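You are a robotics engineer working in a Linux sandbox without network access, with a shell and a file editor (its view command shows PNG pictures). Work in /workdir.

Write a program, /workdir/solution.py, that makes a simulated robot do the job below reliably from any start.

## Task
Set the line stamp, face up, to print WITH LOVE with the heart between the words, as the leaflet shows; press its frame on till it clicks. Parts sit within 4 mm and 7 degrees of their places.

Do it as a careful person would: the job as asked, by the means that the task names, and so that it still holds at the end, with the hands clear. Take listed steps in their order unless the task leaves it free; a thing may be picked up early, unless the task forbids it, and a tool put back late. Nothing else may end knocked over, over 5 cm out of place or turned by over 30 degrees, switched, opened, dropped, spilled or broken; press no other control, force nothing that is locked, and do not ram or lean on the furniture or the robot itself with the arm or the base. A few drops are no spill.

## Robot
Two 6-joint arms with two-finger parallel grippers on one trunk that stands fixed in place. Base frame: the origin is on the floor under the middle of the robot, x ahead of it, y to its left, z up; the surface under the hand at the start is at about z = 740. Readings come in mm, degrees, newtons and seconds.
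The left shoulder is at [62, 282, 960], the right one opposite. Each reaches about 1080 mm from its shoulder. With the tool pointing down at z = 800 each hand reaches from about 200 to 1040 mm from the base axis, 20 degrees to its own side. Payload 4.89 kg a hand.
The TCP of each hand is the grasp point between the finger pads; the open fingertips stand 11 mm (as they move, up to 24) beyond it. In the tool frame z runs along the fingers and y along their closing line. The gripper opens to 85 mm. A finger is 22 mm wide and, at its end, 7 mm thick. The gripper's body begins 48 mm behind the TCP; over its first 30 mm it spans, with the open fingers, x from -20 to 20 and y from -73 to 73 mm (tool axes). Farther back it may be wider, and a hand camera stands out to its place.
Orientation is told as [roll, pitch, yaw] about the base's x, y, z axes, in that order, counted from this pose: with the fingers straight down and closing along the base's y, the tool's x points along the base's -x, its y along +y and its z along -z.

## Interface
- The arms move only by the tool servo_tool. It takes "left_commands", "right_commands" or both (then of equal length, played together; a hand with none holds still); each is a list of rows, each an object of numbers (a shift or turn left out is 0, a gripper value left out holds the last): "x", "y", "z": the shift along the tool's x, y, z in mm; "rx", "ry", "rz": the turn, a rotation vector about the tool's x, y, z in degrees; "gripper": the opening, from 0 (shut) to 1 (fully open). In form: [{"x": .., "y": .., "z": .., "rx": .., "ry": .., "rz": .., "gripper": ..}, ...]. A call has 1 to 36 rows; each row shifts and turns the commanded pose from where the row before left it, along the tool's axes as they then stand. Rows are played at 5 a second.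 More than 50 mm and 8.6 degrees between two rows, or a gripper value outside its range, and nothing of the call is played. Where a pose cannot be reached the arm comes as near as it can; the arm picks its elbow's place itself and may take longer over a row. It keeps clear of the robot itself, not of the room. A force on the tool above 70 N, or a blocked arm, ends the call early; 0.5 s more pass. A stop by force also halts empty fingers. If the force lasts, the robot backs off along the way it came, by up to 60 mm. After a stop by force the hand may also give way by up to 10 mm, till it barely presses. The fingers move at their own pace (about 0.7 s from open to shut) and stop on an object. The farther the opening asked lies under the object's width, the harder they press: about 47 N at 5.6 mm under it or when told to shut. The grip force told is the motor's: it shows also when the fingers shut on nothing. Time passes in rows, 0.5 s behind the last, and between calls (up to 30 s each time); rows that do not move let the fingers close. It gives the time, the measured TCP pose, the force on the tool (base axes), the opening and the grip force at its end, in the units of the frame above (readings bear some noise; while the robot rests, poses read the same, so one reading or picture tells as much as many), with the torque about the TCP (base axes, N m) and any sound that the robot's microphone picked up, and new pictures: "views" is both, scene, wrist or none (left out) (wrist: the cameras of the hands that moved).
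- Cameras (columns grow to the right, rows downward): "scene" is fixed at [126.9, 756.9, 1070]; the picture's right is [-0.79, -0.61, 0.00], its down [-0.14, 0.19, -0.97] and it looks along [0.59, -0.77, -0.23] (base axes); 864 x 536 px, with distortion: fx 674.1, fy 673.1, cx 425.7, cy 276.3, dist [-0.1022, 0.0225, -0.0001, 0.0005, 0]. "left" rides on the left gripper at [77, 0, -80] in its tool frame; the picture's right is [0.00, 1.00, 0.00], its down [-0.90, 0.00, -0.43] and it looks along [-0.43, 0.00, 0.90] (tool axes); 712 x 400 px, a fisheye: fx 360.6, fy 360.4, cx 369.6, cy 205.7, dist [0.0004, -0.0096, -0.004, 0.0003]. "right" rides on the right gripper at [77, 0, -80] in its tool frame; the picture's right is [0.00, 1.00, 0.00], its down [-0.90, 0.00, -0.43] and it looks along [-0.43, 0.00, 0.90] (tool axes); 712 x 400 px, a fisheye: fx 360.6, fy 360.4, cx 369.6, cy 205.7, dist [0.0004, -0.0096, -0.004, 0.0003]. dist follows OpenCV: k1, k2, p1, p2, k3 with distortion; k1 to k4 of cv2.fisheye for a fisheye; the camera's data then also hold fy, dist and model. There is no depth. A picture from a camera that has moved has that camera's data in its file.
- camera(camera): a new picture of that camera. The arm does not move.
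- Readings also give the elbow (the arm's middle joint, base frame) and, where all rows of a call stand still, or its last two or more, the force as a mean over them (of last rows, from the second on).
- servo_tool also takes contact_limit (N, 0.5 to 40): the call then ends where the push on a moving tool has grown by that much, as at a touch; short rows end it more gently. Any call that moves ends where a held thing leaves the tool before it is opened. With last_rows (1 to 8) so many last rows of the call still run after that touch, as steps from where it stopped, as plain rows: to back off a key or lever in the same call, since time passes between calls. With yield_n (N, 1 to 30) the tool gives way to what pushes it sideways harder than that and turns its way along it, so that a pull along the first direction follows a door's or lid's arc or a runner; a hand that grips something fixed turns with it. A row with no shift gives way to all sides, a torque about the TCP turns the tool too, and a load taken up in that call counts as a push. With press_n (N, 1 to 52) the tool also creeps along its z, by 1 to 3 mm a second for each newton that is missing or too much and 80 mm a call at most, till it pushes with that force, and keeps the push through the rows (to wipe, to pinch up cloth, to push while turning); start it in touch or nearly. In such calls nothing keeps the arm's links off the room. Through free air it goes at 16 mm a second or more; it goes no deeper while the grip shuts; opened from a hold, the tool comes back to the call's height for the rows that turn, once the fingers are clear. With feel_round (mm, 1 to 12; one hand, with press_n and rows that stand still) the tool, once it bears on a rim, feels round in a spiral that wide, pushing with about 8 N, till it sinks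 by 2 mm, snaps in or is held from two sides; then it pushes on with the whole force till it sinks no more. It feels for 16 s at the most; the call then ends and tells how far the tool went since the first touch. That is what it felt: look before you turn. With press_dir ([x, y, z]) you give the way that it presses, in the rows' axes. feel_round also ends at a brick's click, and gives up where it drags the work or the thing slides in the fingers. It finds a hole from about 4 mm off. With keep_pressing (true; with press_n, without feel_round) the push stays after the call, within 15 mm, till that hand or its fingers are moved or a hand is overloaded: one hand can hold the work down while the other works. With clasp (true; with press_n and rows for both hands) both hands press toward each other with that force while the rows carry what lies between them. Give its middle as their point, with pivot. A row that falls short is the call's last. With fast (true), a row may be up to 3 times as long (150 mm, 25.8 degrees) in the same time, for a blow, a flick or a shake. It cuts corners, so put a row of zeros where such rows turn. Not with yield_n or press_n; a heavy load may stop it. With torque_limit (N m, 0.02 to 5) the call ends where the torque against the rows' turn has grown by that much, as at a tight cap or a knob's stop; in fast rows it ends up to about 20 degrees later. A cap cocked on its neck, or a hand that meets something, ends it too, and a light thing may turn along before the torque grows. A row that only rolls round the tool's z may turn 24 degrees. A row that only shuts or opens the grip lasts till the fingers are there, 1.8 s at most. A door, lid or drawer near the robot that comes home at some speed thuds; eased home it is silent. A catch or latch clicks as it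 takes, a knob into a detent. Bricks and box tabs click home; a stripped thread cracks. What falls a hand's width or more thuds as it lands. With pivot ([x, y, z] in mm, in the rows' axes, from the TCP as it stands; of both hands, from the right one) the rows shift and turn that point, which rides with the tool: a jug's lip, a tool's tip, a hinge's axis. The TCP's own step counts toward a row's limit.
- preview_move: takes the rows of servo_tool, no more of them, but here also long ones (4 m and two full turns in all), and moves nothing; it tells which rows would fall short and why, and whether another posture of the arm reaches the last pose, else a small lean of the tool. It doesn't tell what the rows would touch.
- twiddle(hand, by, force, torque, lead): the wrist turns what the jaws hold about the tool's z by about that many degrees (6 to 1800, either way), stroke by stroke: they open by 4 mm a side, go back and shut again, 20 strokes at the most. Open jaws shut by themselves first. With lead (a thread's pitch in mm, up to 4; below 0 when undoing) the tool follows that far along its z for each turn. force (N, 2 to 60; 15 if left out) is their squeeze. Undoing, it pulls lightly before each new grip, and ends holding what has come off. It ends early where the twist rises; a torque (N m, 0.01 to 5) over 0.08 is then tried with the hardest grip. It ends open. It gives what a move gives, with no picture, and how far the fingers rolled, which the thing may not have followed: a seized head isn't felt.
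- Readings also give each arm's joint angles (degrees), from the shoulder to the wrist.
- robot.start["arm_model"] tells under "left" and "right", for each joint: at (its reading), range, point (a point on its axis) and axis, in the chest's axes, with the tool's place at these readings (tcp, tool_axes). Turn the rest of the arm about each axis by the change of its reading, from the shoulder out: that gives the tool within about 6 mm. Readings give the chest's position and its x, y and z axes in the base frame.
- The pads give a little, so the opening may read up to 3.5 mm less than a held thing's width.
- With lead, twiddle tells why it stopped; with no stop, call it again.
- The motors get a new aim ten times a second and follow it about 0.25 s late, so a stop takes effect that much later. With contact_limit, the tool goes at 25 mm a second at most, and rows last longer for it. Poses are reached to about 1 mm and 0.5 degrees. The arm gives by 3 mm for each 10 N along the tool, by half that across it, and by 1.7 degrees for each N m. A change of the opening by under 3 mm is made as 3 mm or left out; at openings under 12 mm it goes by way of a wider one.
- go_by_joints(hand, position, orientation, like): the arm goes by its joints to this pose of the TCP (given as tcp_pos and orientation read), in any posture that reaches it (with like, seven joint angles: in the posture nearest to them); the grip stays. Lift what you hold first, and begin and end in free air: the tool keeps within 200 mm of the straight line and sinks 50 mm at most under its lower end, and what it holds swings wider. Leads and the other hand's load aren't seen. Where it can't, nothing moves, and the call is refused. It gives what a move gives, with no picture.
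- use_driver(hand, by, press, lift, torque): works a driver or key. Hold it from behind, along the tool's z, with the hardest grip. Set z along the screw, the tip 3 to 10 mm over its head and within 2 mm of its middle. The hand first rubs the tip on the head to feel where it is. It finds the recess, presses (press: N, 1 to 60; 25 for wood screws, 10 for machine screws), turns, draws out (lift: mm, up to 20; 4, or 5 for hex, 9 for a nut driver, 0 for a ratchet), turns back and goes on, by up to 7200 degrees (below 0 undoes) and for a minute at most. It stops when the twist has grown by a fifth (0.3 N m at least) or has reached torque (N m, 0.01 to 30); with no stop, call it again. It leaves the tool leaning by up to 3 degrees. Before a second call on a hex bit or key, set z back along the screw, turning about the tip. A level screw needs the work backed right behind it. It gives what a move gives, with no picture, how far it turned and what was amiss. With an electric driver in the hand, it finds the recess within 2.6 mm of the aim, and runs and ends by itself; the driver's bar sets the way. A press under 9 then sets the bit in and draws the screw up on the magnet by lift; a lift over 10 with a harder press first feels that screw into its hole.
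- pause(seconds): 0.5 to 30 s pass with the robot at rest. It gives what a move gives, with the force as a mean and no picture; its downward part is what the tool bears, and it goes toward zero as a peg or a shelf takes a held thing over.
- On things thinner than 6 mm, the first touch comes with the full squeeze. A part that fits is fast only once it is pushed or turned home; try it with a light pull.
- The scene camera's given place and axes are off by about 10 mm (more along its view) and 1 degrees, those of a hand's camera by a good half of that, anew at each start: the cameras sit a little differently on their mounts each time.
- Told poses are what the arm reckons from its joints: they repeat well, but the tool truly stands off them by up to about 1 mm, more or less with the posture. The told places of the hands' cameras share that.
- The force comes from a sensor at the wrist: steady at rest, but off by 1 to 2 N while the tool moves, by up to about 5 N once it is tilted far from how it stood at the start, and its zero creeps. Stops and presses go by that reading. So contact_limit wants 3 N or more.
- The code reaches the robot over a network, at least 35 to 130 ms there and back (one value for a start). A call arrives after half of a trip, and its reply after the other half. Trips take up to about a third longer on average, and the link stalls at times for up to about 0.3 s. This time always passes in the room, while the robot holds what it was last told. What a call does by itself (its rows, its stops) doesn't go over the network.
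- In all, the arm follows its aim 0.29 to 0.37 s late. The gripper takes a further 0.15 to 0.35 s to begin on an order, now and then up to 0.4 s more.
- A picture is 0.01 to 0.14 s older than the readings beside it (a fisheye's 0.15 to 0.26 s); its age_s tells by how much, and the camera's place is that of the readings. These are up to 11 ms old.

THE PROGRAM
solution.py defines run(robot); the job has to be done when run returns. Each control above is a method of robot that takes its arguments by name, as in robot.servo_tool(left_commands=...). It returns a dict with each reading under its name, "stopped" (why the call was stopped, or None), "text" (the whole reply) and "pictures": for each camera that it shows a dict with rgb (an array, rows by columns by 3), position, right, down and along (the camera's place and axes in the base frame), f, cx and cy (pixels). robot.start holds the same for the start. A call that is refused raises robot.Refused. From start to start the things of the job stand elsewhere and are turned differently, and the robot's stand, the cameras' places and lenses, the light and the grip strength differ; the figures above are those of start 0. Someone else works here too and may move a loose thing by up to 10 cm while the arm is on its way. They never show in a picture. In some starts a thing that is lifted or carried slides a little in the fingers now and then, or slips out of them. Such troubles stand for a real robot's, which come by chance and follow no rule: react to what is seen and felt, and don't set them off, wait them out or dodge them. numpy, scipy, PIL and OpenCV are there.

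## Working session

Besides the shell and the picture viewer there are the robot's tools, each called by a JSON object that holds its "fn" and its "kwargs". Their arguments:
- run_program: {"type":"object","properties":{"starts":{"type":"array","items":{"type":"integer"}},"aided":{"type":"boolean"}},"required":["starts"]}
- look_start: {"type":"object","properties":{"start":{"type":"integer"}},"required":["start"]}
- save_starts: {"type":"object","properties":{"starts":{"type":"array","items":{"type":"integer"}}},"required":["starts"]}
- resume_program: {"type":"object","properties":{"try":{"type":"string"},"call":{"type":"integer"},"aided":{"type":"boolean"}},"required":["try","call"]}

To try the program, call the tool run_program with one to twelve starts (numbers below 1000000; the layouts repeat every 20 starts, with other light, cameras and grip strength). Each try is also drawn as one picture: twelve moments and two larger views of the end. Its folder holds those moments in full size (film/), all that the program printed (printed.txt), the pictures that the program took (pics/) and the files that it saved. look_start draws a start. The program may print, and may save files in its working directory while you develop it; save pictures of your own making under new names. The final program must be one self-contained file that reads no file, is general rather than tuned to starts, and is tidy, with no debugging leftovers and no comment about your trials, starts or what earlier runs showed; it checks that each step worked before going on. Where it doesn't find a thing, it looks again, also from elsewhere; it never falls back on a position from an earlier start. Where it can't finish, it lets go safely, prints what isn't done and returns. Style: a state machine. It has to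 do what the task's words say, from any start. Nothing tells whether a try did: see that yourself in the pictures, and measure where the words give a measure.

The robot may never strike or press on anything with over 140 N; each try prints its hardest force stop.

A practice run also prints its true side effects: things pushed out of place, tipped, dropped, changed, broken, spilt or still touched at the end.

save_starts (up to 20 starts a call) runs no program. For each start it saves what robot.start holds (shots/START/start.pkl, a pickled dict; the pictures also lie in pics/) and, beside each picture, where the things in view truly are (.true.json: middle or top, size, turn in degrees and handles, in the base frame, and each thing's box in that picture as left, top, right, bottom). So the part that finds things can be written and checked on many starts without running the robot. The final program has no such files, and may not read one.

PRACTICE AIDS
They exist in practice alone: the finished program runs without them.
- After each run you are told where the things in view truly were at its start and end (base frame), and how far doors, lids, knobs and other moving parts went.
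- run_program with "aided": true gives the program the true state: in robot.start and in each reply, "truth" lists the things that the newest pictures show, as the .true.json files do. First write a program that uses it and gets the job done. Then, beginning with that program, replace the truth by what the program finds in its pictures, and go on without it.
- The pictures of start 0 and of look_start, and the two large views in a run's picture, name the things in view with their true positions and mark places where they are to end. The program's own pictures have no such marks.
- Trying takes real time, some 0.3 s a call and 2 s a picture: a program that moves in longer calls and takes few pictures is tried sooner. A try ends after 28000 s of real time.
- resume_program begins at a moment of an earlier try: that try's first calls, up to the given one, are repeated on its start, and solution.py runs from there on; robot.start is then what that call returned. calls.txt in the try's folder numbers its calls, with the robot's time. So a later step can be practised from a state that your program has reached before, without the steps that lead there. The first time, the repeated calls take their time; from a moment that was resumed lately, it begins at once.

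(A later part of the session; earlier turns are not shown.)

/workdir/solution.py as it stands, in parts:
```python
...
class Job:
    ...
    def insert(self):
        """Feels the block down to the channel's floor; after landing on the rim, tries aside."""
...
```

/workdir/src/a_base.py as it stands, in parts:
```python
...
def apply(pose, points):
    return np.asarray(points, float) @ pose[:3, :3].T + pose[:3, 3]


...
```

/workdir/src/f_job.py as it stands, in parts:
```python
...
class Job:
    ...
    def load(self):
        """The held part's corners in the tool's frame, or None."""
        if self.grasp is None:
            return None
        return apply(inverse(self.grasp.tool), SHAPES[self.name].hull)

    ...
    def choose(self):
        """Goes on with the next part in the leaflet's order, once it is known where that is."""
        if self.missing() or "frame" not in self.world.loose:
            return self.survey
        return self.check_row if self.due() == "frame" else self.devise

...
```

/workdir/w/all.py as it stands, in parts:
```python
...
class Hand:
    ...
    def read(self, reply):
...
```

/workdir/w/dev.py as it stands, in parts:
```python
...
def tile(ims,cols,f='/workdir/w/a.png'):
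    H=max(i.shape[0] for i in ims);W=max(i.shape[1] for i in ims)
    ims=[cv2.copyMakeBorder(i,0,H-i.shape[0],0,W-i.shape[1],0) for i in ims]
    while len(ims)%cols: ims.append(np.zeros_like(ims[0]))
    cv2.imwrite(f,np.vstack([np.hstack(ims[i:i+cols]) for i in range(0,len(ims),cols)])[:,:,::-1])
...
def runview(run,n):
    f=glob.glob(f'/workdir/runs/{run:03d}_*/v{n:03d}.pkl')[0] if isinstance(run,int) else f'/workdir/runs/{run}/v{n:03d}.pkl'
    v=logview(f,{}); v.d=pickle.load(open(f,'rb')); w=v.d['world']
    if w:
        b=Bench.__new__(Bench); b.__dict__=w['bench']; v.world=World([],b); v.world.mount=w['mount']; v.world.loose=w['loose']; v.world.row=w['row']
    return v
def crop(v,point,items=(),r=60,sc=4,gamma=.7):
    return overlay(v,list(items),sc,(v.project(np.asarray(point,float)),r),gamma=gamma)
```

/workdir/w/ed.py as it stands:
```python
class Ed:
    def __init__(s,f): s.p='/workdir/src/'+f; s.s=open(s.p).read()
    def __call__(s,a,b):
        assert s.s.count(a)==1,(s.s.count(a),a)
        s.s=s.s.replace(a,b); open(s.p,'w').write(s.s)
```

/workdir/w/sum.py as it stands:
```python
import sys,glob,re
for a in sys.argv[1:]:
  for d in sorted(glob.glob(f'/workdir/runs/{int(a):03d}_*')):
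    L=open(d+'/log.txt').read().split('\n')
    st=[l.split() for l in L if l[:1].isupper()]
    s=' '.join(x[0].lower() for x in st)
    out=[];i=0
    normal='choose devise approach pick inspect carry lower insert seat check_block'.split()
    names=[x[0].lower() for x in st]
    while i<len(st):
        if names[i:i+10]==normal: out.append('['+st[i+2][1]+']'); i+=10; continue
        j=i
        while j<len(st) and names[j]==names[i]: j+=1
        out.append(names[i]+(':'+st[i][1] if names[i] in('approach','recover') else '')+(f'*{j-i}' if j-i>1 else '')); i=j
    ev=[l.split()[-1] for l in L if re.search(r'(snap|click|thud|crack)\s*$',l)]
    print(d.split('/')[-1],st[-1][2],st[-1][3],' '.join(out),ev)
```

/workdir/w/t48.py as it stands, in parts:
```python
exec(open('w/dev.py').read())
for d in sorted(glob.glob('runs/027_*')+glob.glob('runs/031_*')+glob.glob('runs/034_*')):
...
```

View /workdir/start0/pics/000_scene.png

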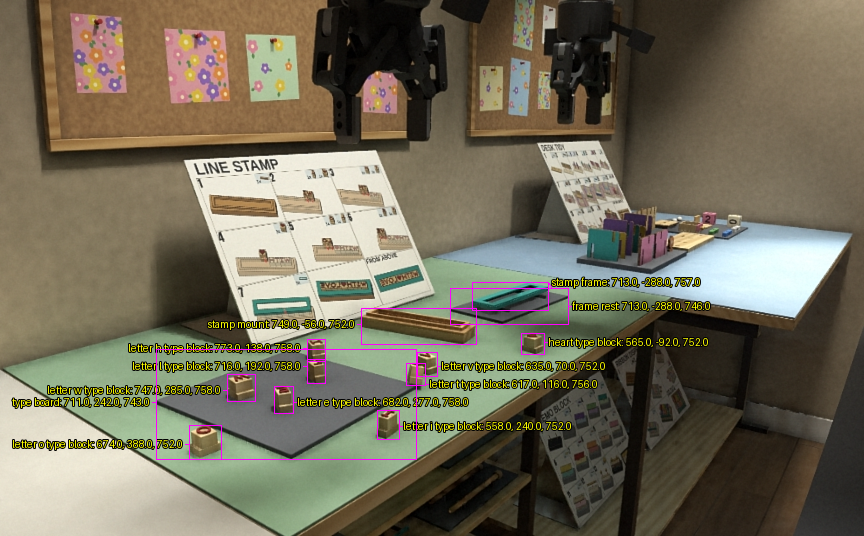

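```bash
cd /workdir && ls w/*.png | head -40; python - <<'E'
exec(open('w/dev.py').read())
ims=[]
for run in ('035_start41','035_start40','035_start38'):
    fs=sorted(glob.glob(f'runs/{run}/v*.pkl')); st=[pickle.load(open(f,'rb'))['state'] for f in fs]
    for n in (st.index('carry')+1, st.index('check_row')+1):
        v=runview(run,n); ims.append(crop(v,apply(v.world.mount,(0,0,20)),r=170,sc=1.5))
tile([ims[i] for i in (0,2,4,1,3,5)],3)
E
```

```text
w/a.png
w/b.png
```

View /workdir/w/a.png

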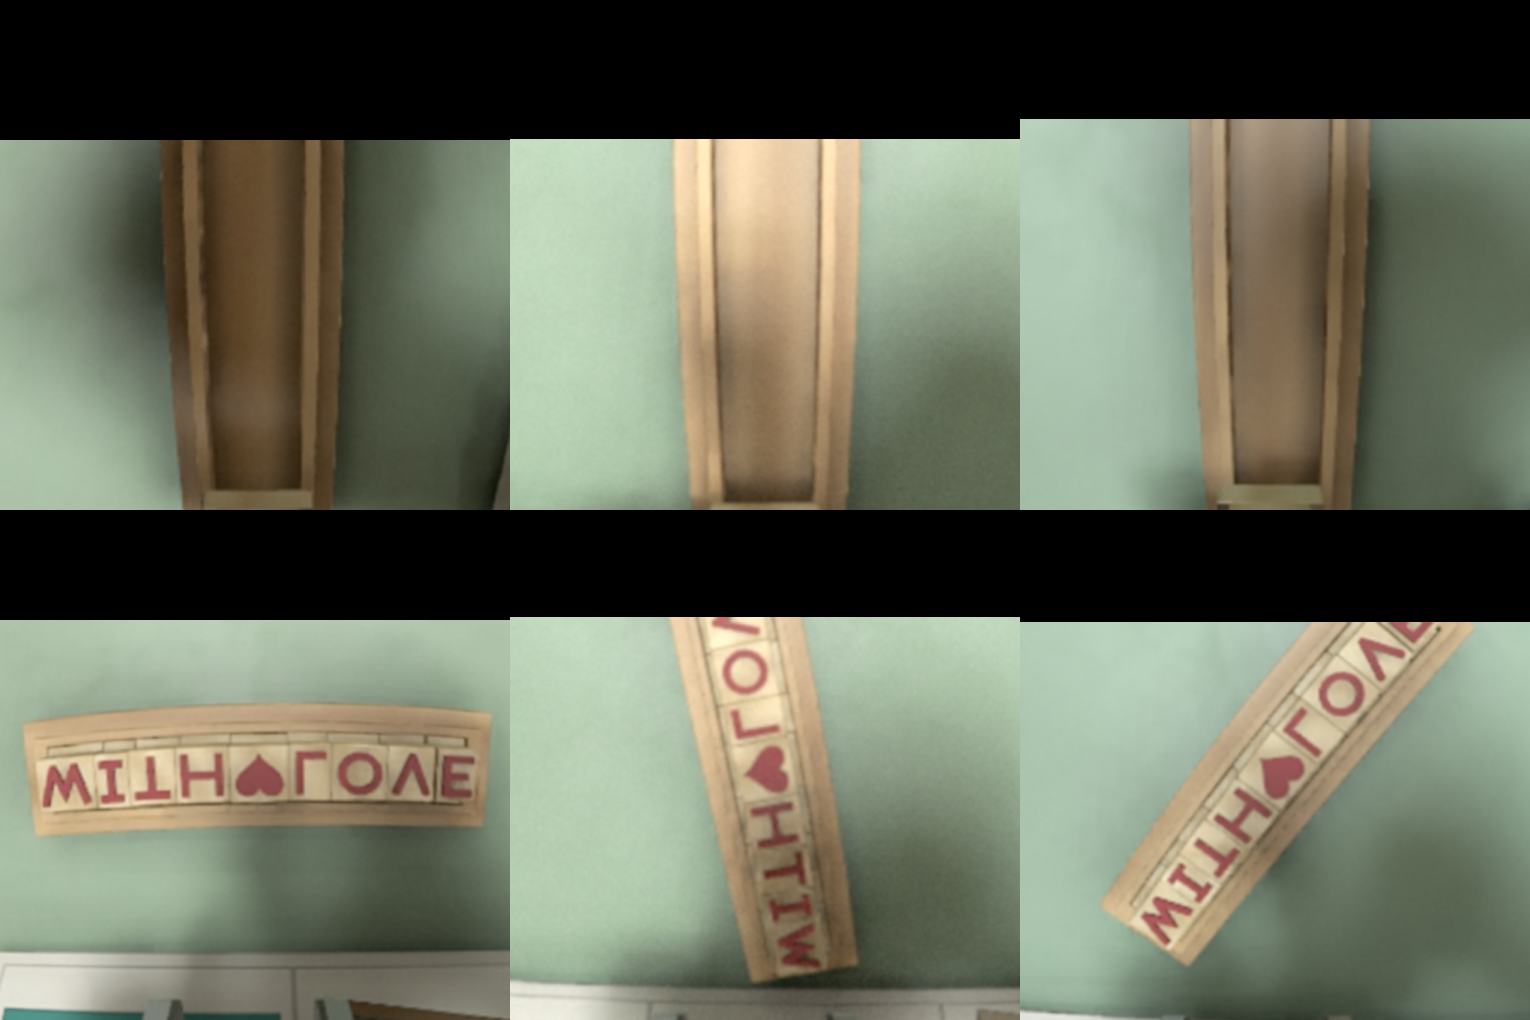

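{"fn": "run_program", "kwargs": {"starts": [43,44,45,46,47,48], "aided": true}}

```text
start 43: the program ran to its end; ended at 759 s after 492 calls; force stops 0; side effects: none; picture: runs/036_start43/film.png
truly, at the start (base frame, mm): stamp mount middle [692.0, -26.0, 752.0], turned -88.0 degrees; letter w type block middle [622.0, 276.0, 758.0], turned -125.0 degrees; letter i type block middle [566.0, -50.0, 752.0], turned -76.0 degrees; letter t type block middle [527.0, 227.0, 756.0], turned 138.0 degrees; letter h type block middle [665.0, 109.0, 752.0], turned 146.0 degrees; heart type block middle [509.0, -59.0, 752.0], turned -152.0 degrees; letter l type block middle [688.0, 235.0, 758.0], turned -22.0 degrees; letter o type block middle [579.0, 15.0, 752.0], turned 51.0 degrees; letter v type block middle [778.0, 165.0, 748.0], turned 33.0 degrees; letter e type block middle [703.0, 314.0, 758.0], turned 115.0 degrees; stamp frame middle [695.0, -369.0, 757.0], turned -90.0 degrees; type board middle [645.0, 247.0, 743.0], turned -90.0 degrees; frame rest middle [695.0, -369.0, 746.0], turned -90.0 degrees; line stamp leaflet middle [903.0, -64.0, 873.0], turned -86.0 degrees
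truly, at the end (base frame, mm): stamp mount middle [693.0, -33.0, 752.0], turned -88.0 degrees; letter w type block middle [695.0, -100.0, 767.0], turned -88.0 degrees; letter i type block middle [695.0, -83.0, 767.0], turned -88.0 degrees; letter t type block middle [694.0, -69.0, 767.0], turned -88.0 degrees; letter h type block middle [694.0, -52.0, 767.0], turned 92.0 degrees; heart type block middle [693.0, -33.0, 767.0], turned -88.0 degrees; letter l type block middle [693.0, -16.0, 767.0], turned -88.0 degrees; letter o type block middle [693.0, 1.0, 767.0], turned -88.0 degrees; letter v type block middle [692.0, 19.0, 767.0], turned -88.0 degrees; letter e type block middle [692.0, 35.0, 767.0], turned -88.0 degrees; stamp frame middle [693.0, -33.0, 763.0], turned 92.0 degrees; front panel middle [583.0, -758.0, 779.0], turned 90.0 degrees; end wall middle [675.0, -727.0, 783.0], turned -90.0 degrees; pen divider middle [675.0, -771.0, 779.0], turned -90.0 degrees; panel rack middle [638.0, -837.0, 746.0], turned -90.0 degrees; frame rest middle [695.0, -369.0, 746.0], turned -90.0 degrees
The stamp is set and its frame has clicked on.

start 44: the program ran to its end; ended at 481 s after 334 calls; force stops 0; side effects: none; picture: runs/036_start44/film.png
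truly, at the start (base frame, mm): stamp mount middle [702.0, 107.0, 752.0], turned 32.0 degrees; letter w type block middle [695.0, 298.0, 758.0], turned -8.0 degrees; letter i type block middle [723.0, 212.0, 752.0], turned -179.0 degrees; letter t type block middle [800.0, 348.0, 758.0], turned -92.0 degrees; letter h type block middle [558.0, 450.0, 752.0], turned -124.0 degrees; heart type block middle [597.0, 492.0, 752.0], turned 102.0 degrees; letter l type block middle [743.0, 318.0, 758.0], turned 77.0 degrees; letter o type block middle [827.0, 401.0, 758.0], turned -127.0 degrees; letter v type block middle [573.0, 275.0, 752.0], turned -92.0 degrees; letter e type block middle [665.0, 369.0, 758.0], turned -14.0 degrees; stamp frame middle [668.0, -230.0, 757.0], turned -108.0 degrees; frame rest middle [668.0, -230.0, 746.0], turned -108.0 degrees; type board middle [722.0, 369.0, 743.0], turned -82.0 degrees; line stamp leaflet middle [924.0, -3.0, 873.0], turned -87.0 degrees
truly, at the end (base frame, mm): stamp mount middle [709.0, 111.0, 752.0], turned 32.0 degrees; letter w type block middle [765.0, 147.0, 767.0], turned 32.0 degrees; letter i type block middle [751.0, 138.0, 767.0], turned -148.0 degrees; letter t type block middle [739.0, 130.0, 767.0], turned 32.0 degrees; letter h type block middle [724.0, 121.0, 767.0], turned -148.0 degrees; heart type block middle [708.0, 111.0, 767.0], turned 32.0 degrees; letter l type block middle [694.0, 102.0, 767.0], turned 32.0 degrees; letter o type block middle [680.0, 93.0, 767.0], turned -148.0 degrees; letter v type block middle [664.0, 84.0, 767.0], turned 32.0 degrees; letter e type block middle [650.0, 75.0, 767.0], turned 32.0 degrees; stamp frame middle [709.0, 111.0, 763.0], turned 32.0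 degrees; front panel middle [633.0, -658.0, 779.0], turned 90.0 degrees; end wall middle [725.0, -627.0, 783.0], turned -90.0 degrees; pen divider middle [725.0, -671.0, 779.0], turned -90.0 degrees; panel rack middle [688.0, -737.0, 746.0], turned -90.0 degrees
The stamp is set and its frame has clicked on.

start 45: the program ran to its end; ended at 520 s after 341 calls; force stops 0; side effects: none; picture: runs/036_start45/film.png
truly, at the start (base frame, mm): stamp mount middle [659.0, -118.0, 752.0], turned 89.0 degrees; letter w type block middle [597.0, 133.0, 758.0], turned 2.0 degrees; letter i type block middle [752.0, 275.0, 758.0], turned 11.0 degrees; letter t type block middle [832.0, 338.0, 752.0], turned -144.0 degrees; letter h type block middle [497.0, 286.0, 752.0], turned 136.0 degrees; heart type block middle [491.0, 337.0, 752.0], turned -93.0 degrees; letter l type block middle [609.0, 176.0, 758.0], turned -180.0 degrees; letter o type block middle [741.0, 5.0, 752.0], turned 71.0 degrees; letter v type block middle [628.0, 36.0, 752.0], turned 98.0 degrees; letter e type block middle [689.0, 232.0, 758.0], turned -76.0 degrees; stamp frame middle [593.0, -388.0, 757.0], turned -104.0 degrees; type board middle [645.0, 197.0, 743.0], turned -90.0 degrees; frame rest middle [593.0, -388.0, 746.0], turned -104.0 degrees; line stamp leaflet middle [874.0, -114.0, 873.0], turned -92.0 degrees
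truly, at the end (base frame, mm): stamp mount middle [659.0, -111.0, 752.0], turned 89.0 degrees; letter w type block middle [660.0, -44.0, 767.0], turned 89.0 degrees; letter i type block middle [660.0, -61.0, 767.0], turned 89.0 degrees; letter t type block middle [659.0, -75.0, 767.0], turned 89.0 degrees; letter h type block middle [659.0, -92.0, 767.0], turned -91.0 degrees; heart type block middle [659.0, -111.0, 767.0], turned 89.0 degrees; letter l type block middle [658.0, -128.0, 767.0], turned 89.0 degrees; letter o type block middle [658.0, -145.0, 767.0], turned 89.0 degrees; letter v type block middle [658.0, -163.0, 767.0], turned 89.0 degrees; letter e type block middle [658.0, -180.0, 767.0], turned 89.0 degrees; stamp frame middle [659.0, -111.0, 763.0], turned -91.0 degrees; front panel middle [583.0, -808.0, 779.0], turned 90.0 degrees; end wall middle [675.0, -777.0, 783.0], turned -90.0 degrees; frame rest middle [593.0, -388.0, 746.0], turned -104.0 degrees; pen divider middle [675.0, -821.0, 779.0], turned -90.0 degrees; panel rack middle [638.0, -887.0, 746.0], turned -90.0 degrees
The stamp is set and its frame has clicked on.

start 46: the program ran to its end; ended at 514 s after 353 calls; force stops 0; side effects: none; picture: runs/036_start46/film.png
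truly, at the start (base frame, mm): stamp mount middle [612.0, -4.0, 752.0], turned 170.0 degrees; letter w type block middle [644.0, 279.0, 758.0], turned -62.0 degrees; letter i type block middle [534.0, 71.0, 752.0], turned 155.0 degrees; letter t type block middle [662.0, 133.0, 752.0], turned 33.0 degrees; letter h type block middle [756.0, 484.0, 752.0], turned 164.0 degrees; heart type block middle [877.0, 412.0, 752.0], turned -136.0 degrees; letter l type block middle [595.0, 279.0, 758.0], turned 90.0 degrees; letter o type block middle [489.0, 496.0, 752.0], turned 147.0 degrees; letter v type block middle [601.0, 490.0, 752.0], turned -94.0 degrees; letter e type block middle [604.0, 392.0, 758.0], turned 165.0 degrees; stamp frame middle [549.0, -219.0, 757.0], turned -89.0 degrees; type board middle [595.0, 347.0, 743.0], turned -90.0 degrees; frame rest middle [549.0, -219.0, 746.0], turned -89.0 degrees; line stamp leaflet middle [842.0, -14.0, 873.0], turned -92.0 degrees
truly, at the end (base frame, mm): stamp mount middle [618.0, -7.0, 752.0], turned 169.0 degrees; letter w type block middle [683.0, -19.0, 767.0], turned -11.0 degrees; letter i type block middle [666.0, -16.0, 767.0], turned 169.0 degrees; letter t type block middle [653.0, -13.0, 767.0], turned -11.0 degrees; letter h type block middle [636.0, -10.0, 767.0], turned 169.0 degrees; heart type block middle [617.0, -6.0, 767.0], turned -11.0 degrees; letter l type block middle [601.0, -3.0, 767.0], turned -11.0 degrees; letter o type block middle [584.0, 0.0, 767.0], turned 169.0 degrees; letter v type block middle [567.0, 3.0, 767.0], turned -11.0 degrees; letter e type block middle [550.0, 6.0, 767.0], turned -11.0 degrees; stamp frame middle [618.0, -7.0, 763.0], turned -11.0 degrees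; front panel middle [533.0, -658.0, 779.0], turned 90.0 degrees; end wall middle [625.0, -627.0, 783.0], turned -90.0 degrees; pen divider middle [625.0, -671.0, 779.0], turned -90.0 degrees; panel rack middle [588.0, -737.0, 746.0], turned -90.0 degrees; type board middle [595.0, 347.0, 743.0], turned -90.0 degrees
The stamp is set and its frame has clicked on.

start 47: the program ran to its end; ended at 696 s after 431 calls; force stops 0; side effects: none; picture: runs/036_start47/film.png
truly, at the start (base frame, mm): stamp mount middle [800.0, -170.0, 752.0], turned 70.0 degrees; letter w type block middle [692.0, 236.0, 758.0], turned 93.0 degrees; letter i type block middle [706.0, -45.0, 752.0], turned -161.0 degrees; letter t type block middle [647.0, 296.0, 758.0], turned -45.0 degrees; letter h type block middle [820.0, -1.0, 752.0], turned 131.0 degrees; heart type block middle [743.0, 51.0, 752.0], turned 26.0 degrees; letter l type block middle [793.0, 171.0, 758.0], turned 115.0 degrees; letter o type block middle [681.0, -161.0, 752.0], turned -136.0 degrees; letter v type block middle [681.0, 339.0, 752.0], turned 108.0 degrees; letter e type block middle [775.0, 252.0, 758.0], turned 18.0 degrees; stamp frame middle [738.0, -426.0, 757.0], turned -70.0 degrees; frame rest middle [738.0, -426.0, 746.0], turned -70.0 degrees; type board middle [745.0, 197.0, 743.0], turned -90.0 degrees; line stamp leaflet middle [993.0, -118.0, 873.0], turned -95.0 degrees
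truly, at the end (base frame, mm): stamp mount middle [803.0, -164.0, 752.0], turned 70.0 degrees; letter w type block middle [827.0, -102.0, 767.0], turned 70.0 degrees; letter i type block middle [820.0, -118.0, 767.0], turned -110.0 degrees; letter t type block middle [816.0, -131.0, 767.0], turned 70.0 degrees; letter h type block middle [810.0, -147.0, 767.0], turned -110.0 degrees; heart type block middle [803.0, -165.0, 767.0], turned 70.0 degrees; letter l type block middle [797.0, -181.0, 767.0], turned 70.0 degrees; letter o type block middle [792.0, -196.0, 767.0], turned -110.0 degrees; letter v type block middle [785.0, -213.0, 767.0], turned 70.0 degrees; letter e type block middle [779.0, -229.0, 767.0], turned 70.0 degrees; stamp frame middle [803.0, -164.0, 763.0], turned 70.0 degrees; front panel middle [683.0, -808.0, 779.0], turned 90.0 degrees; frame rest middle [738.0, -426.0, 746.0], turned -70.0 degrees
The stamp is set and its frame has clicked on.

start 48: the program ran to its end; ended at 568 s after 350 calls; force stops 0; side effects: none; picture: runs/036_start48/film.png
truly, at the start (base frame, mm): stamp mount middle [619.0, -179.0, 752.0], turned -72.0 degrees; letter w type block middle [647.0, 103.0, 758.0], turned 80.0 degrees; letter i type block middle [503.0, -58.0, 752.0], turned -30.0 degrees; letter t type block middle [539.0, -251.0, 752.0], turned 165.0 degrees; letter h type block middle [445.0, 216.0, 752.0], turned -168.0 degrees; heart type block middle [842.0, 109.0, 752.0], turned 87.0 degrees; letter l type block middle [610.0, 168.0, 758.0], turned -144.0 degrees; letter o type block middle [675.0, -56.0, 752.0], turned -12.0 degrees; letter v type block middle [602.0, 316.0, 752.0], turned 140.0 degrees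; letter e type block middle [655.0, 160.0, 758.0], turned 117.0 degrees; stamp frame middle [639.0, -437.0, 757.0], turned -116.0 degrees; type board middle [595.0, 147.0, 743.0], turned -90.0 degrees; frame rest middle [639.0, -437.0, 746.0], turned -116.0 degrees; line stamp leaflet middle [864.0, -147.0, 873.0], turned -90.0 degrees
truly, at the end (base frame, mm): stamp mount middle [620.0, -187.0, 752.0], turned -72.0 degrees; letter w type block middle [641.0, -250.0, 767.0], turned -72.0 degrees; letter i type block middle [635.0, -234.0, 767.0], turned -72.0 degrees; letter t type block middle [631.0, -220.0, 767.0], turned -72.0 degrees; letter h type block middle [626.0, -204.0, 767.0], turned 108.0 degrees; heart type block middle [620.0, -186.0, 767.0], turned -72.0 degrees; letter l type block middle [615.0, -170.0, 767.0], turned -72.0 degrees; letter o type block middle [610.0, -154.0, 767.0], turned -72.0 degrees; letter v type block middle [604.0, -137.0, 767.0], turned -72.0 degrees; letter e type block middle [599.0, -121.0, 767.0], turned -72.0 degrees; stamp frame middle [620.0, -187.0, 763.0], turned 108.0 degrees; front panel middle [533.0, -858.0, 779.0], turned 90.0 degrees; end wall middle [625.0, -827.0, 783.0], turned -90.0 degrees; frame rest middle [639.0, -437.0, 746.0], turned -116.0 degrees; pen divider middle [625.0, -871.0, 779.0], turned -90.0 degrees
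The stamp is set and its frame has clicked on.
```

```bash
cd /workdir && python w/sum.py 36 | cut -c1-1100; grep -h "stopped" runs/035_*/log.txt runs/036_*/log.txt | sed 's/.*stopped in row [0-9]* ([a-z ]*): //' | cut -c1-40 | sort | uniq -c | sort -rn | head
```

```text
036_start43 t=754 cpu=114 survey identify*10 puzzle*3 [W] [I] [T] [H] [heart] [L] [O] choose devise approach:V pick inspect put_down identify*2 puzzle*2 choose devise approach:V pick inspect put_down identify*2 puzzle [V] choose devise approach:E pick inspect carry recover:E identify*2 puzzle*2 choose survey identify*2 puzzle*2 choose devise approach:E pick inspect put_down identify*2 puzzle*2 choose devise approach:E pick inspect put_down identify*2 puzzle choose devise approach:E pick inspect carry lower withdraw inspect carry lower insert seat check_block choose check_row devise approach:frame pick inspect carry lower fit_frame press finish wind_up ['snap']
036_start44 t=477 cpu=42 survey identify*10 puzzle [W] [I] [T] [H] [heart] [L] [O] [V] [E] choose check_row devise approach:frame pick inspect carry lower fit_frame press finish wind_up ['snap']
036_start45 t=516 cpu=42 survey identify*10 puzzle [W] [I] [T] [H] [heart] [L] [O] [V] [E] choose check_row devise approach:frame pick inspect carry lower fit_frame press finish wind_up ['snap']
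036_start46 t=510 cpu=36 survey identify*10 puzzle [W] [I] [T] [H] [heart] [L] [O] [V] [E] choose check_row devise approach:frame pick inspect carry lower fit_frame press finish wind_up ['snap']
036_start47 t=691 cpu=52 survey identify*10 puzzle choose devise approach:W pick inspect put_down identify*2 puzzle [W] [I] choose devise approach:T pick inspect put_down identify*2 puzzle [T] [H] [heart] choose devise approach:L pick inspect put_down identify*2 puzzle [L] [O] choose devise approach:V pick inspect put_down identify*2 puzzle [V] choose devise approach:E pick inspect put_down identify*2 puzzle [E] choose check_row devise approach:frame pick inspect carry lower fit_frame press finish wind_up ['snap']
036_start48 t=564 cpu=42 survey identify*10 puzzle [W] [I] [T] [H] choose devise approach:heart pick inspect put_down identify*2 puzzle [heart] [L] [O] [V] [E] choose check_row devise approach:frame pick inspect carry lower fit_frame press finish wind_up ['snap']
     92 the force on the tool changed by as muc 
     42 the force on the tool changed by as mu 
      8 the force on the tool changed by as much
      1 the held thing left the tool; the comma 
```

```bash
cd /workdir && python - <<'E'
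import sys; sys.path.insert(0,'w')
from ed import Ed
Ed('e_plan.py')("A part is carried well in from the table's edge, so that it cannot fall to the floor.",
                "A part is carried well in from the table's edge, where a fall would lose it.")
E
mkdir -p w/bak6 && cp src/* w/bak6/ && cat src/[a-y]_*.py > solution.py && python - <<'E'
import ast,re,collections
s=open('/workdir/solution.py').read(); t=ast.parse(s)
print(len(s.split('\n')),'lines; longest',max(map(len,s.split('\n'))))
words=collections.Counter(re.findall(r'\w+',s))
defs=[n.name for n in ast.walk(t) if isinstance(n,(ast.FunctionDef,ast.ClassDef))]
defs+=[x.id for n in t.body if isinstance(n,ast.Assign) for tg in n.targets for x in ast.walk(tg) if isinstance(x,ast.Name)]
print('unused',[d for d in defs if words[d]<2])
E
grep -n -i -E "open\(|truth|pickle|imwrite|imread|print\(|debug|trial|earlier run|start [0-9]|TODO|sleep" solution.py; cat src/b_view.py
```

```text
1931 lines; longest 100
unused []
1448:            print(f"Not done ({reason}). Still to be set: {', '.join([*left, 'frame'])}.")
1925:        print("The stamp is set and its frame has clicked on.")


# ---------------------------------------------------------------- edge fitting

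Matches = namedtuple("Matches", "rows misses weights expected")
Fit = namedtuple("Fit", "pose score seen")

EDGE_FLOOR, EDGE_CLEAR = 0.012, 0.05
EDGE_NOISE = 1.0


def cast(eye, rays, bodies):
    """Depth, upward part of the face's normal and body index where rays first hit."""
    count = np.arange(len(rays))
    depth, up = np.full(len(rays), 1e6), np.zeros(len(rays))
    index = np.full(len(rays), -1)
    for number, (pose, boxes) in enumerate(bodies):
        local = rays @ pose[:3, :3]
        local[abs(local) < 1e-9] = 1e-9
        spans = (np.asarray(boxes) - apply(inverse(pose), eye)) / local[:, None, None]
        enter, leave = spans.min(2), spans.max(2).min(2)
        first = np.where((enter.max(2) < leave) & (leave > 0), enter.max(2), 1e6)
        best = first.argmin(1)
        axis = enter[count, best].argmax(1)
        nearer = first[count, best] < depth
        depth[nearer] = first[count, best][nearer]
        up[nearer] = (-np.sign(local[count, axis]) * pose[2, axis])[nearer]
        index[nearer] = number
    return depth, up, index


class View:
    """A picture from a hand's fisheye camera, with where the hand stood."""

    def __init__(self, picture, hand):
        self.hand, self.tool, self.opening = hand, hand.pose.copy(), hand.opening
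        self.focal = np.array([picture["f"], picture["fy"]])
        self.centre = np.array([picture["cx"], picture["cy"]])
        self.lens = np.r_[np.asarray(picture["dist"])[::-1], 1.0]
        self.image = cv2.GaussianBlur(np.float32(picture["rgb"]), (0, 0), 0.7)
        self.size = np.array(self.image.shape[1::-1])

    @property
    def camera(self):
        return self.tool @ self.hand.camera

    @property
    def eye(self):
        return self.camera[:3, 3]

    def project(self, points):
        local = apply(inverse(self.camera), points)
        radius = norm(local[..., :2]) + 1e-9
        angle = np.minimum(np.arctan2(radius, local[..., 2]), 1.5)
        scale = angle * np.polyval(self.lens, angle ** 2) / radius
        return self.centre + self.focal * local[..., :2] * scale[..., None]

    def rays(self, pixels):
        flat = (pixels - self.centre) / self.focal
        angle = radius = norm(flat) + 1e-9
        for _ in range(4):
            angle = radius / np.polyval(self.lens, angle ** 2)
        local = np.concatenate([flat * (np.sin(angle) / radius)[..., None],
                                np.cos(angle)[..., None]], -1)
        return local @ self.camera[:3, :3].T

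    def on_plane(self, pixels, height):
        rays = self.rays(np.asarray(pixels, float))
        return self.eye + rays * ((height - self.eye[2]) / np.minimum(rays[..., 2:], -1e-3))

    def inside(self, pixels, margin):
        return (((pixels > margin) & (pixels < self.size - 1 - margin)).all(-1)
                & (norm((pixels - self.centre) / self.focal) < 1.0))

    def sample(self, pixels, image=None):
        return cv2.remap(self.image if image is None else image, np.float32(pixels), None,
                         cv2.INTER_LINEAR, borderMode=cv2.BORDER_REPLICATE)

    def own_hand(self):
        """The hand as a body that hides things."""
        half, top = self.opening / 2, fingertip(self.opening) - FINGER_LENGTH
        inner, outer = 0.8 * half + 1, half + 34
        links = [[[-20, inner, -95], [20, outer, top]], [[-20, -outer, -95], [20, -inner, top]]]
        return self.tool, finger_boxes(self.opening, FINGER_THICKNESS, 0.5) + links

    def shows(self, points, others=(), margin=4):
        offsets = np.atleast_2d(points) - self.eye
        depth, _, _ = cast(self.eye, offsets / norm(offsets)[:, None],
                           [self.own_hand(), *others])
        return (depth > norm(offsets)) & self.inside(self.project(np.atleast_2d(points)), margin)


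def visible_edges(view, shape, pose, hiding):
    """A shape's edge points in view: their places, pixels, normals and weights,
    and which of them outline a glyph."""
    eye = view.eye
    outline = shape.outline.copy()
    sight = apply(inverse(pose), eye) - outline
    outline[(sight * shape.outward).sum(1) > 0, 2] -= BLOCK_HEIGHT - NECK_HEIGHT - 0.1
    points = apply(pose, np.vstack([shape.points, outline]))
    tangents = np.vstack([shape.tangents, np.cross(shape.outward, UP)]) @ pose[:3, :3].T
    glyph = np.arange(len(points)) >= len(shape.points)
    distance, pixels = norm(points - eye), view.project(points)
    along = view.project(points + 0.1 * tangents) - pixels
    extent = norm(along) * distance / (0.1 * view.focal[0])
    shrunk = shape.boxes + [[0.02], [-0.02]]
    depth, _, _ = cast(eye, (points - eye) / distance[:, None], [(pose, shrunk), *hiding])
    keep = (depth > distance - 0.8) & view.inside(pixels, 4) & (extent > 0.25)
    normals = along[keep][:, ::-1] * [1, -1] / norm(along[keep])[:, None]
    return points[keep], pixels[keep], normals, extent[keep].clip(0, 1), glyph[keep]


def expected_edges(view, shape, pose, hiding):
    """The shape's visible edge points, and what the picture should do at each.

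    Along an edge's normal, `brighter` is the sign of the change in brightness
    and `tinted` that of the change in `tint`; either is 0 where it is unknown.
    """
    points, pixels, normals, weights, glyph = visible_edges(view, shape, pose, hiding)
    eye, distance = view.eye, norm(points - view.eye)
    bodies = [(pose, shape.boxes), *hiding]
    (depth_a, up_a, body_a), (depth_b, up_b, body_b) = (
        cast(eye, view.rays(pixels + side * normals), bodies) for side in (-1.0, 1.0))
    tinted = (body_b == 0) * 1.0 - (body_a == 0)
    if shape.tint is WOOD:
        tinted[(body_a > 0) | (body_b > 0)] = 0
    brighter = np.where(abs(up_b - up_a) > 0.4, np.sign(up_b - up_a),
                        np.sign(depth_a - depth_b) * (abs(depth_a - depth_b) > 4))
    brighter[tinted != 0] = 0
    weights *= np.where((tinted != 0) | (brighter != 0), 1.0, 0.2)
    in_the_hands_shade = norm(points - view.tool[:3, 3]) < 30
    brighter[in_the_hands_shade] = 0
    tinted[glyph], brighter[glyph], weights[glyph] = -1.0, 1.0, 1.0
    hidden = ((body_a > 0) & (depth_a < distance - 2)) | ((body_b > 0) & (depth_b < distance - 2))
    keep = ~hidden & ((body_a == 0) | (body_b == 0))
    if shape is OPEN_FINGERS:
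        _, y, z = apply(inverse(pose), points).T
        keep &= (tinted != 0) & (z > -19) & ((abs(y) < 43) | (z > 7))
    tints = np.where(glyph[:, None], RED, shape.tint)
    return [a[keep] for a in (points, pixels, normals, brighter, tinted, tints, weights)]


def match_edges(view, shape, pose, reach, others=()):
    """Seeks each expected edge within `reach` pixels.

    The rows tell how an edge moves in the picture with a shift of the shape
    and with a turn about its middle.
    """
    hiding = [*others] if shape is OPEN_FINGERS else [view.own_hand(), *others]
    points, pixels, normals, brighter, tinted, tints, expected = expected_edges(
        view, shape, pose, hiding)
    if len(points) == 0:
        return Matches(np.zeros((0, 6)), *np.zeros((3, 0)))
    offsets = np.arange(-reach - 2.5, reach + 2.6, 0.5)
    line = pixels[:, None] + offsets[:, None] * normals[:, None]
    sideways = normals[:, None, ::-1] * [1, -1]
    profile = sum(view.sample(line + side * sideways) for side in (-1.2, 0.0, 1.2)) / 3
    before, after = profile[:, :-8], profile[:, 8:]
    change = (profile[:, 5:-3] - profile[:, 3:-5]) / ((before + after).mean(2)[..., None] / 2 + 30)
    strength = np.where(brighter[:, None] != 0, brighter[:, None] * change.mean(2),
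                        norm(change) / np.sqrt(3)).clip(0)
    on_glyph = (tinted * brighter != 0)[:, None]
    strength = np.maximum(strength, -change @ RED * on_glyph)
    tint = (np.log((after + 8) / (before + 8)) * tints[:, None]).sum(2) * tinted[:, None]
    merit = np.sqrt(strength) * np.where(tinted[:, None] != 0, (0.3 + tint / 0.25).clip(0.1, 1), 1)
    peaks = (strength[:, 1:-1] >= strength[:, :-2]) & (strength[:, 1:-1] > strength[:, 2:])
    offsets = offsets[5:-5]
    merit = merit[:, 1:-1] * peaks * np.exp(-0.8 * (offsets / reach) ** 2)
    count, best = np.arange(len(points)), merit.argmax(1)
    left, peak, right = (strength[count, best + k] for k in range(3))
    misses = offsets[best] + 0.25 * ((right - left) / (2 * peak - left - right + 1e-9)).clip(-1, 1)
    weights = ((peak - EDGE_FLOOR) / (EDGE_CLEAR - EDGE_FLOOR)).clip(0, 1) * peaks[count, best]
    weights *= np.where(tinted != 0, (0.5 + tint[count, best + 1] / 0.2).clip(0.1, 1), 1)
    slopes = np.stack([((view.project(points + 0.1 * axis) - pixels) * normals).sum(1) / 0.1
                       for axis in np.eye(3)], 1)
    arms = points - apply(pose, shape.middle)
    rows = np.hstack([slopes, np.radians(np.cross(arms, slopes))])
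    return Matches(rows, misses, weights * expected, expected)


def robust_solve(rows, misses, weights, softness, slack, drift):
    """The step that best explains the misses; `slack` holds it and `drift` near zero."""
    stiffness = 1.0 / np.asarray(slack, float) ** 2
    step = np.zeros(rows.shape[1])
    for _ in range(5):
        trust = weights / (1 + ((misses - rows @ step) / softness) ** 2) / EDGE_NOISE ** 2
        step = np.linalg.solve((rows.T * trust) @ rows + np.diag(stiffness),
                               (rows.T * trust) @ misses - stiffness * drift)
    return step


def nudged(shape, pose, step):
    """The pose shifted, and turned about the shape's middle, in the base's axes."""
    middle = apply(pose, shape.middle)
    return shift(*(middle + step[:3])) @ turn(*step[3:]) @ shift(*-middle) @ pose


def agreement(matches):
    """The share of the expected edges that the pictures show, and their number."""
    expected = sum(m.expected.sum() for m in matches)
    shown = sum((m.weights * np.exp(-(m.misses / 1.0) ** 2)).sum() for m in matches)
    return shown / max(expected, 1.0), expected


# How far a fit may move a thing: along x, y, z and about x, y, z.
FLAT = (30, 30, 0.01, 0.01, 0.01, 30)
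FREE = (30, 30, 4, 15, 15, 30)
NUDGED = (3, 3, 0.01, 0.01, 0.01, 0.3)
SEATED = (4, 0.5, 0.01, 0.01, 0.01, 1)
ON_MOUNT = (1, 1, 2, 0.5, 0.5, 0.5)
SLID = (0.01, 1, 4, 0.01, 0.01, 0.01)
SLID_OR_TILTED = (2, 1, 4, 0.01, 3, 1)


def fit(views, shape, pose, slack, reaches=(6, 4, 3, 2, 2), others=(), axes=np.eye(4)):
    """Refines a pose till the shape's edges lie on the pictures' edges.

    `slack` is given in the frame `axes`.
    """
    basis = np.kron(np.eye(2), axes[:3, :3])
    drift = np.zeros(6)
    for reach in reaches:
        matches = [match_edges(view, shape, pose, reach, others) for view in views]
        rows, misses, weights, _ = (np.concatenate(part) for part in zip(*matches))
        step = robust_solve(rows @ basis, misses, weights, reach / 3, slack, drift)
        drift += step
        pose = nudged(shape, pose, basis @ step)
    return Fit(pose, *agreement([match_edges(view, shape, pose, 2, others) for view in views]))


GOOD, FAIR, POOR = 0.55, 0.4, 0.3


def best_fit(views, shape, poses, slack, **options):
    """The first good fit from these rough poses, else the best one."""
    best = None
    for pose in poses:
        found = fit(views, shape, pose, slack, **options)
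        best = found if best is None or found.score > best.score else best
        if best.score > GOOD + 0.05:
            break
    return best


def abreast(pose):
    """Rough poses for a long part, whose parallel edges are easily mixed up."""
    return [pose @ shift(y=y) for y in (0, -3, 3)]


def centre_camera(views):
    """Shifts the camera's place on the hand till the open fingers fit roughly."""
    view = views[0]
    points, _, normals, _, tinted, _, _ = expected_edges(view, OPEN_FINGERS, view.tool, [])
    brightness = np.log(np.mean([v.image.mean(2) for v in views], axis=0) + 8)
    across, along = np.arange(-15, 16, 1.5), np.arange(-24, 25, 2.0)
    shifts = np.array(list(itertools.product(across, across, along)))
    pixels = view.project(points - (shifts @ view.camera[:3, :3].T)[:, None])
    before, after = (view.sample(pixels + side * normals, brightness) for side in (-3, 3))
    best = ((before - after).clip(-0.4, 0.4) @ tinted).argmax()
    view.hand.camera = view.hand.camera @ shift(*shifts[best])


def fit_camera(views, things, reaches):
    """Refines the camera's pose on the hand from its fingers and from flat things.

    `things` holds pairs of a shape and its rough pose.
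    """
    hand, poses = views[0].hand, [pose for _, pose in things]
    slack = np.r_[3, 3, 3, 0.7, 0.7, 0.7, np.tile(FLAT, len(things))]
    drift = np.zeros(len(slack))
    for reach in reaches:
        parts = []
        for view, number in itertools.product(views, range(-1, len(things))):
            shape = things[number][0] if number >= 0 else OPEN_FINGERS
            pose = poses[number] if number >= 0 else view.tool
            found = match_edges(view, shape, pose, reach)
            moves, turns = found.rows[:, :3], found.rows[:, 3:]
            turns = turns + np.radians(np.cross(apply(pose, shape.middle) - view.eye, moves))
            rows = np.zeros((len(moves), len(slack)))
            rows[:, :6] = -np.hstack([moves @ view.camera[:3, :3], turns @ view.camera[:3, :3]])
            if number >= 0:
                rows[:, 6 * number + 6:][:, :6] = found.rows
            parts.append((rows, found.misses, found.weights))
        step = robust_solve(*map(np.concatenate, zip(*parts)), reach / 3, slack, drift)
        drift += step
        hand.camera = hand.camera @ shift(*step[:3]) @ turn(*step[3:6])
        poses = [nudged(shape, pose, move)
                 for (shape, _), pose, move in zip(things, poses, step[6:].reshape(-1, 6))]
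```

{"fn": "run_program", "kwargs": {"starts": [49,50,51,52,53], "aided": false}}

```text
start 49: the program ran to its end; ended at 658 s after 420 calls; force stops 0; side effects: none; picture: runs/037_start49/film.png
truly, at the start (base frame, mm): stamp mount middle [772.0, -18.0, 752.0], turned -90.0 degrees; letter w type block middle [745.0, 247.0, 758.0], turned -90.0 degrees; letter i type block middle [606.0, 227.0, 752.0], turned -55.0 degrees; letter t type block middle [662.0, 16.0, 752.0], turned -84.0 degrees; letter h type block middle [691.0, 70.0, 752.0], turned -20.0 degrees; heart type block middle [923.0, 336.0, 752.0], turned 158.0 degrees; letter l type block middle [745.0, 179.0, 758.0], turned 90.0 degrees; letter o type block middle [970.0, 179.0, 752.0], turned -86.0 degrees; letter v type block middle [595.0, 113.0, 752.0], turned -44.0 degrees; letter e type block middle [745.0, 315.0, 758.0], turned -90.0 degrees; stamp frame middle [704.0, -335.0, 757.0], turned -79.0 degrees; frame rest middle [704.0, -335.0, 746.0], turned -79.0 degrees; type board middle [745.0, 247.0, 743.0], turned -90.0 degrees; line stamp leaflet middle [973.0, -120.0, 873.0], turned -94.0 degrees
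truly, at the end (base frame, mm): stamp mount middle [773.0, -9.0, 752.0], turned -91.0 degrees; letter w type block middle [774.0, 57.0, 767.0], turned 89.0 degrees; letter i type block middle [773.0, 40.0, 767.0], turned 89.0 degrees; letter t type block middle [773.0, 26.0, 767.0], turned 89.0 degrees; letter h type block middle [773.0, 9.0, 767.0], turned 89.0 degrees; heart type block middle [773.0, -10.0, 767.0], turned 89.0 degrees; letter l type block middle [772.0, -27.0, 767.0], turned 89.0 degrees; letter o type block middle [772.0, -44.0, 767.0], turned -91.0 degrees; letter v type block middle [772.0, -62.0, 767.0], turned 89.0 degrees; letter e type block middle [772.0, -79.0, 767.0], turned 89.0 degrees; stamp frame middle [773.0, -9.0, 763.0], turned 89.0 degrees; front panel middle [683.0, -758.0, 779.0], turned 90.0 degrees; end wall middle [775.0, -727.0, 783.0], turned -90.0 degrees
The stamp is set and its frame has clicked on.

start 50: the program ran to its end; ended at 306 s after 171 calls; force stops 0; side effects: none; picture: runs/037_start50/film.png
truly, at the start (base frame, mm): stamp mount middle [719.0, -150.0, 752.0], turned 88.0 degrees; letter w type block middle [739.0, 249.0, 758.0], turned -160.0 degrees; letter i type block middle [859.0, 139.0, 752.0], turned -29.0 degrees; letter t type block middle [614.0, 8.0, 752.0], turned -126.0 degrees; letter h type block middle [807.0, 322.0, 749.0], turned 23.0 degrees; heart type block middle [797.0, -31.0, 752.0], turned 3.0 degrees; letter l type block middle [676.0, 226.0, 758.0], turned -29.0 degrees; letter o type block middle [597.0, -86.0, 752.0], turned 64.0 degrees; letter v type block middle [710.0, 51.0, 752.0], turned -88.0 degrees; letter e type block middle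 [649.0, 152.0, 758.0], turned -177.0 degrees; stamp frame middle [724.0, -409.0, 757.0], turned -101.0 degrees; type board middle [687.0, 205.0, 743.0], turned -85.0 degrees; frame rest middle [724.0, -409.0, 746.0], turned -101.0 degrees; line stamp leaflet middle [928.0, -110.0, 873.0], turned -89.0 degrees
truly, at the end (base frame, mm): stamp mount middle [721.0, -148.0, 752.0], turned 87.0 degrees; letter w type block middle [724.0, -82.0, 767.0], turned 87.0 degrees; letter i type block middle [723.0, -99.0, 767.0], turned 87.0 degrees; letter t type block middle [722.0, -113.0, 767.0], turned 87.0 degrees; letter h type block middle [807.0, 322.0, 749.0], turned 23.0 degrees; heart type block middle [797.0, -31.0, 752.0], turned 3.0 degrees; letter l type block middle [676.0, 226.0, 758.0], turned -29.0 degrees; letter o type block middle [597.0, -86.0, 752.0], turned 64.0 degrees; letter v type block middle [710.0, 51.0, 752.0], turned -88.0 degrees; letter e type block middle [649.0, 152.0, 758.0], turned -177.0 degrees; stamp frame middle [724.0, -409.0, 757.0], turned -101.0 degrees; front panel middle [633.0, -808.0, 779.0], turned 90.0 degrees; end wall middle [725.0, -777.0, 783.0], turned -90.0 degrees; pen divider middle [725.0, -821.0, 779.0], turned -90.0 degrees; frame rest middle [724.0, -409.0, 746.0], turned -101.0 degrees
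Not done (fetching H: no success in 20 tries). Still to be set: H, heart, L, O, V, E, frame.

start 51: the program ran to its end; ended at 574 s after 351 calls; force stops 0; side effects: none; picture: runs/037_start51/film.png
truly, at the start (base frame, mm): stamp mount middle [604.0, -48.0, 752.0], turned 123.0 degrees; letter w type block middle [646.0, 235.0, 758.0], turned -115.0 degrees; letter i type block middle [786.0, 197.0, 752.0], turned 114.0 degrees; letter t type block middle [440.0, 27.0, 752.0], turned -51.0 degrees; letter h type block middle [563.0, 388.0, 752.0], turned 53.0 degrees; heart type block middle [499.0, -109.0, 752.0], turned 149.0 degrees; letter l type block middle [543.0, 233.0, 758.0], turned 73.0 degrees; letter o type block middle [512.0, 92.0, 752.0], turned 127.0 degrees; letter v type block middle [824.0, 242.0, 752.0], turned -116.0 degrees; letter e type block middle [611.0, 298.0, 758.0], turned 124.0 degrees; stamp frame middle [562.0, -378.0, 757.0], turned -94.0 degrees; line stamp leaflet middle [812.0, -96.0, 873.0], turned -90.0 degrees; type board middle [595.0, 247.0, 743.0], turned -90.0 degrees; frame rest middle [562.0, -378.0, 746.0], turned -94.0 degrees
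truly, at the end (base frame, mm): stamp mount middle [609.0, -56.0, 752.0], turned 123.0 degrees; letter w type block middle [645.0, -112.0, 767.0], turned -57.0 degrees; letter i type block middle [636.0, -97.0, 767.0], turned 123.0 degrees; letter t type block middle [628.0, -86.0, 767.0], turned -57.0 degrees; letter h type block middle [619.0, -71.0, 767.0], turned -57.0 degrees; heart type block middle [608.0, -55.0, 767.0], turned -57.0 degrees; letter l type block middle [599.0, -41.0, 767.0], turned -57.0 degrees; letter o type block middle [590.0, -27.0, 767.0], turned -57.0 degrees; letter v type block middle [580.0, -12.0, 767.0], turned -57.0 degrees; letter e type block middle [571.0, 2.0, 767.0], turned -57.0 degrees; stamp frame middle [609.0, -56.0, 763.0], turned -57.0 degrees; front panel middle [533.0, -758.0, 779.0], turned 90.0 degrees; end wall middle [625.0, -727.0, 783.0], turned -90.0 degrees; pen divider middle [625.0, -771.0, 779.0], turned -90.0 degrees; frame rest middle [562.0, -378.0, 746.0], turned -94.0 degrees; panel rack middle [588.0, -837.0, 746.0], turned -90.0 degrees
The stamp is set and its frame has clicked on.

start 52: the program ran to its end; ended at 523 s after 350 calls; force stops 0; side effects: none; picture: runs/037_start52/film.png
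truly, at the start (base frame, mm): stamp mount middle [743.0, -31.0, 752.0], turned -179.0 degrees; letter w type block middle [756.0, 231.0, 758.0], turned -54.0 degrees; letter i type block middle [730.0, 31.0, 752.0], turned -61.0 degrees; letter t type block middle [773.0, 64.0, 752.0], turned 172.0 degrees; letter h type block middle [599.0, 318.0, 752.0], turned 129.0 degrees; heart type block middle [688.0, 46.0, 752.0], turned 9.0 degrees; letter l type block middle [802.0, 178.0, 758.0], turned 144.0 degrees; letter o type block middle [594.0, 208.0, 752.0], turned -79.0 degrees; letter v type block middle [588.0, 267.0, 752.0], turned -149.0 degrees; letter e type block middle [738.0, 287.0, 758.0], turned 19.0 degrees; stamp frame middle [695.0, -349.0, 757.0], turned -58.0 degrees; type board middle [745.0, 247.0, 743.0], turned -90.0 degrees; frame rest middle [695.0, -349.0, 746.0], turned -58.0 degrees
truly, at the end (base frame, mm): stamp mount middle [753.0, -32.0, 752.0], turned -179.0 degrees; letter w type block middle [819.0, -30.0, 767.0], turned 1.0 degrees; letter i type block middle [802.0, -31.0, 767.0], turned 1.0 degrees; letter t type block middle [788.0, -31.0, 767.0], turned 1.0 degrees; letter h type block middle [771.0, -31.0, 767.0], turned -179.0 degrees; heart type block middle [752.0, -32.0, 767.0], turned 1.0 degrees; letter l type block middle [735.0, -32.0, 767.0], turned 1.0 degrees; letter o type block middle [719.0, -33.0, 767.0], turned 1.0 degrees; letter v type block middle [701.0, -33.0, 767.0], turned 1.0 degrees; letter e type block middle [684.0, -34.0, 767.0], turned 1.0 degrees; stamp frame middle [753.0, -32.0, 763.0], turned 1.0 degrees; front panel middle [683.0, -758.0, 779.0], turned 90.0 degrees; end wall middle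 [775.0, -727.0, 783.0], turned -90.0 degrees
The stamp is set and its frame has clicked on.

start 53: the program ran to its end; ended at 907 s after 535 calls; force stops 0; side effects: none; picture: runs/037_start53/film.png
truly, at the start (base frame, mm): stamp mount middle [703.0, -208.0, 752.0], turned 24.0 degrees; letter w type block middle [712.0, 164.0, 758.0], turned 35.0 degrees; letter i type block middle [850.0, 219.0, 752.0], turned 54.0 degrees; letter t type block middle [799.0, 267.0, 756.0], turned 15.0 degrees; letter h type block middle [727.0, -8.0, 752.0], turned 68.0 degrees; heart type block middle [607.0, 167.0, 758.0], turned -122.0 degrees; letter l type block middle [711.0, 97.0, 758.0], turned 11.0 degrees; letter o type block middle [543.0, -99.0, 752.0], turned -3.0 degrees; letter v type block middle [919.0, 139.0, 752.0], turned 104.0 degrees; letter e type block middle [695.0, 215.0, 758.0], turned -90.0 degrees; stamp frame middle [735.0, -427.0, 757.0], turned -60.0 degrees; type board middle [695.0, 147.0, 743.0], turned -90.0 degrees; frame rest middle [735.0, -427.0, 746.0], turned -60.0 degrees; line stamp leaflet middle [959.0, -211.0, 873.0], turned -88.0 degrees
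truly, at the end (base frame, mm): stamp mount middle [708.0, -205.0, 752.0], turned 24.0 degrees; letter w type block middle [768.0, -177.0, 767.0], turned 24.0 degrees; letter i type block middle [753.0, -185.0, 767.0], turned -156.0 degrees; letter t type block middle [740.0, -190.0, 767.0], turned 24.0 degrees; letter h type block middle [724.0, -197.0, 767.0], turned 24.0 degrees; heart type block middle [707.0, -205.0, 767.0], turned 24.0 degrees; letter l type block middle [692.0, -212.0, 767.0], turned 24.0 degrees; letter o type block middle [677.0, -219.0, 767.0], turned 24.0 degrees; letter v type block middle [660.0, -226.0, 767.0], turned 24.0 degrees; letter e type block middle [644.0, -233.0, 767.0], turned 24.0 degrees; stamp frame middle [708.0, -205.0, 763.0], turned 24.0 degrees; front panel middle [633.0, -858.0, 779.0], turned 90.0 degrees; end wall middle [725.0, -827.0, 783.0], turned -90.0 degrees; frame rest middle [735.0, -427.0, 746.0], turned -60.0 degrees
The stamp is set and its frame has clicked on.
```

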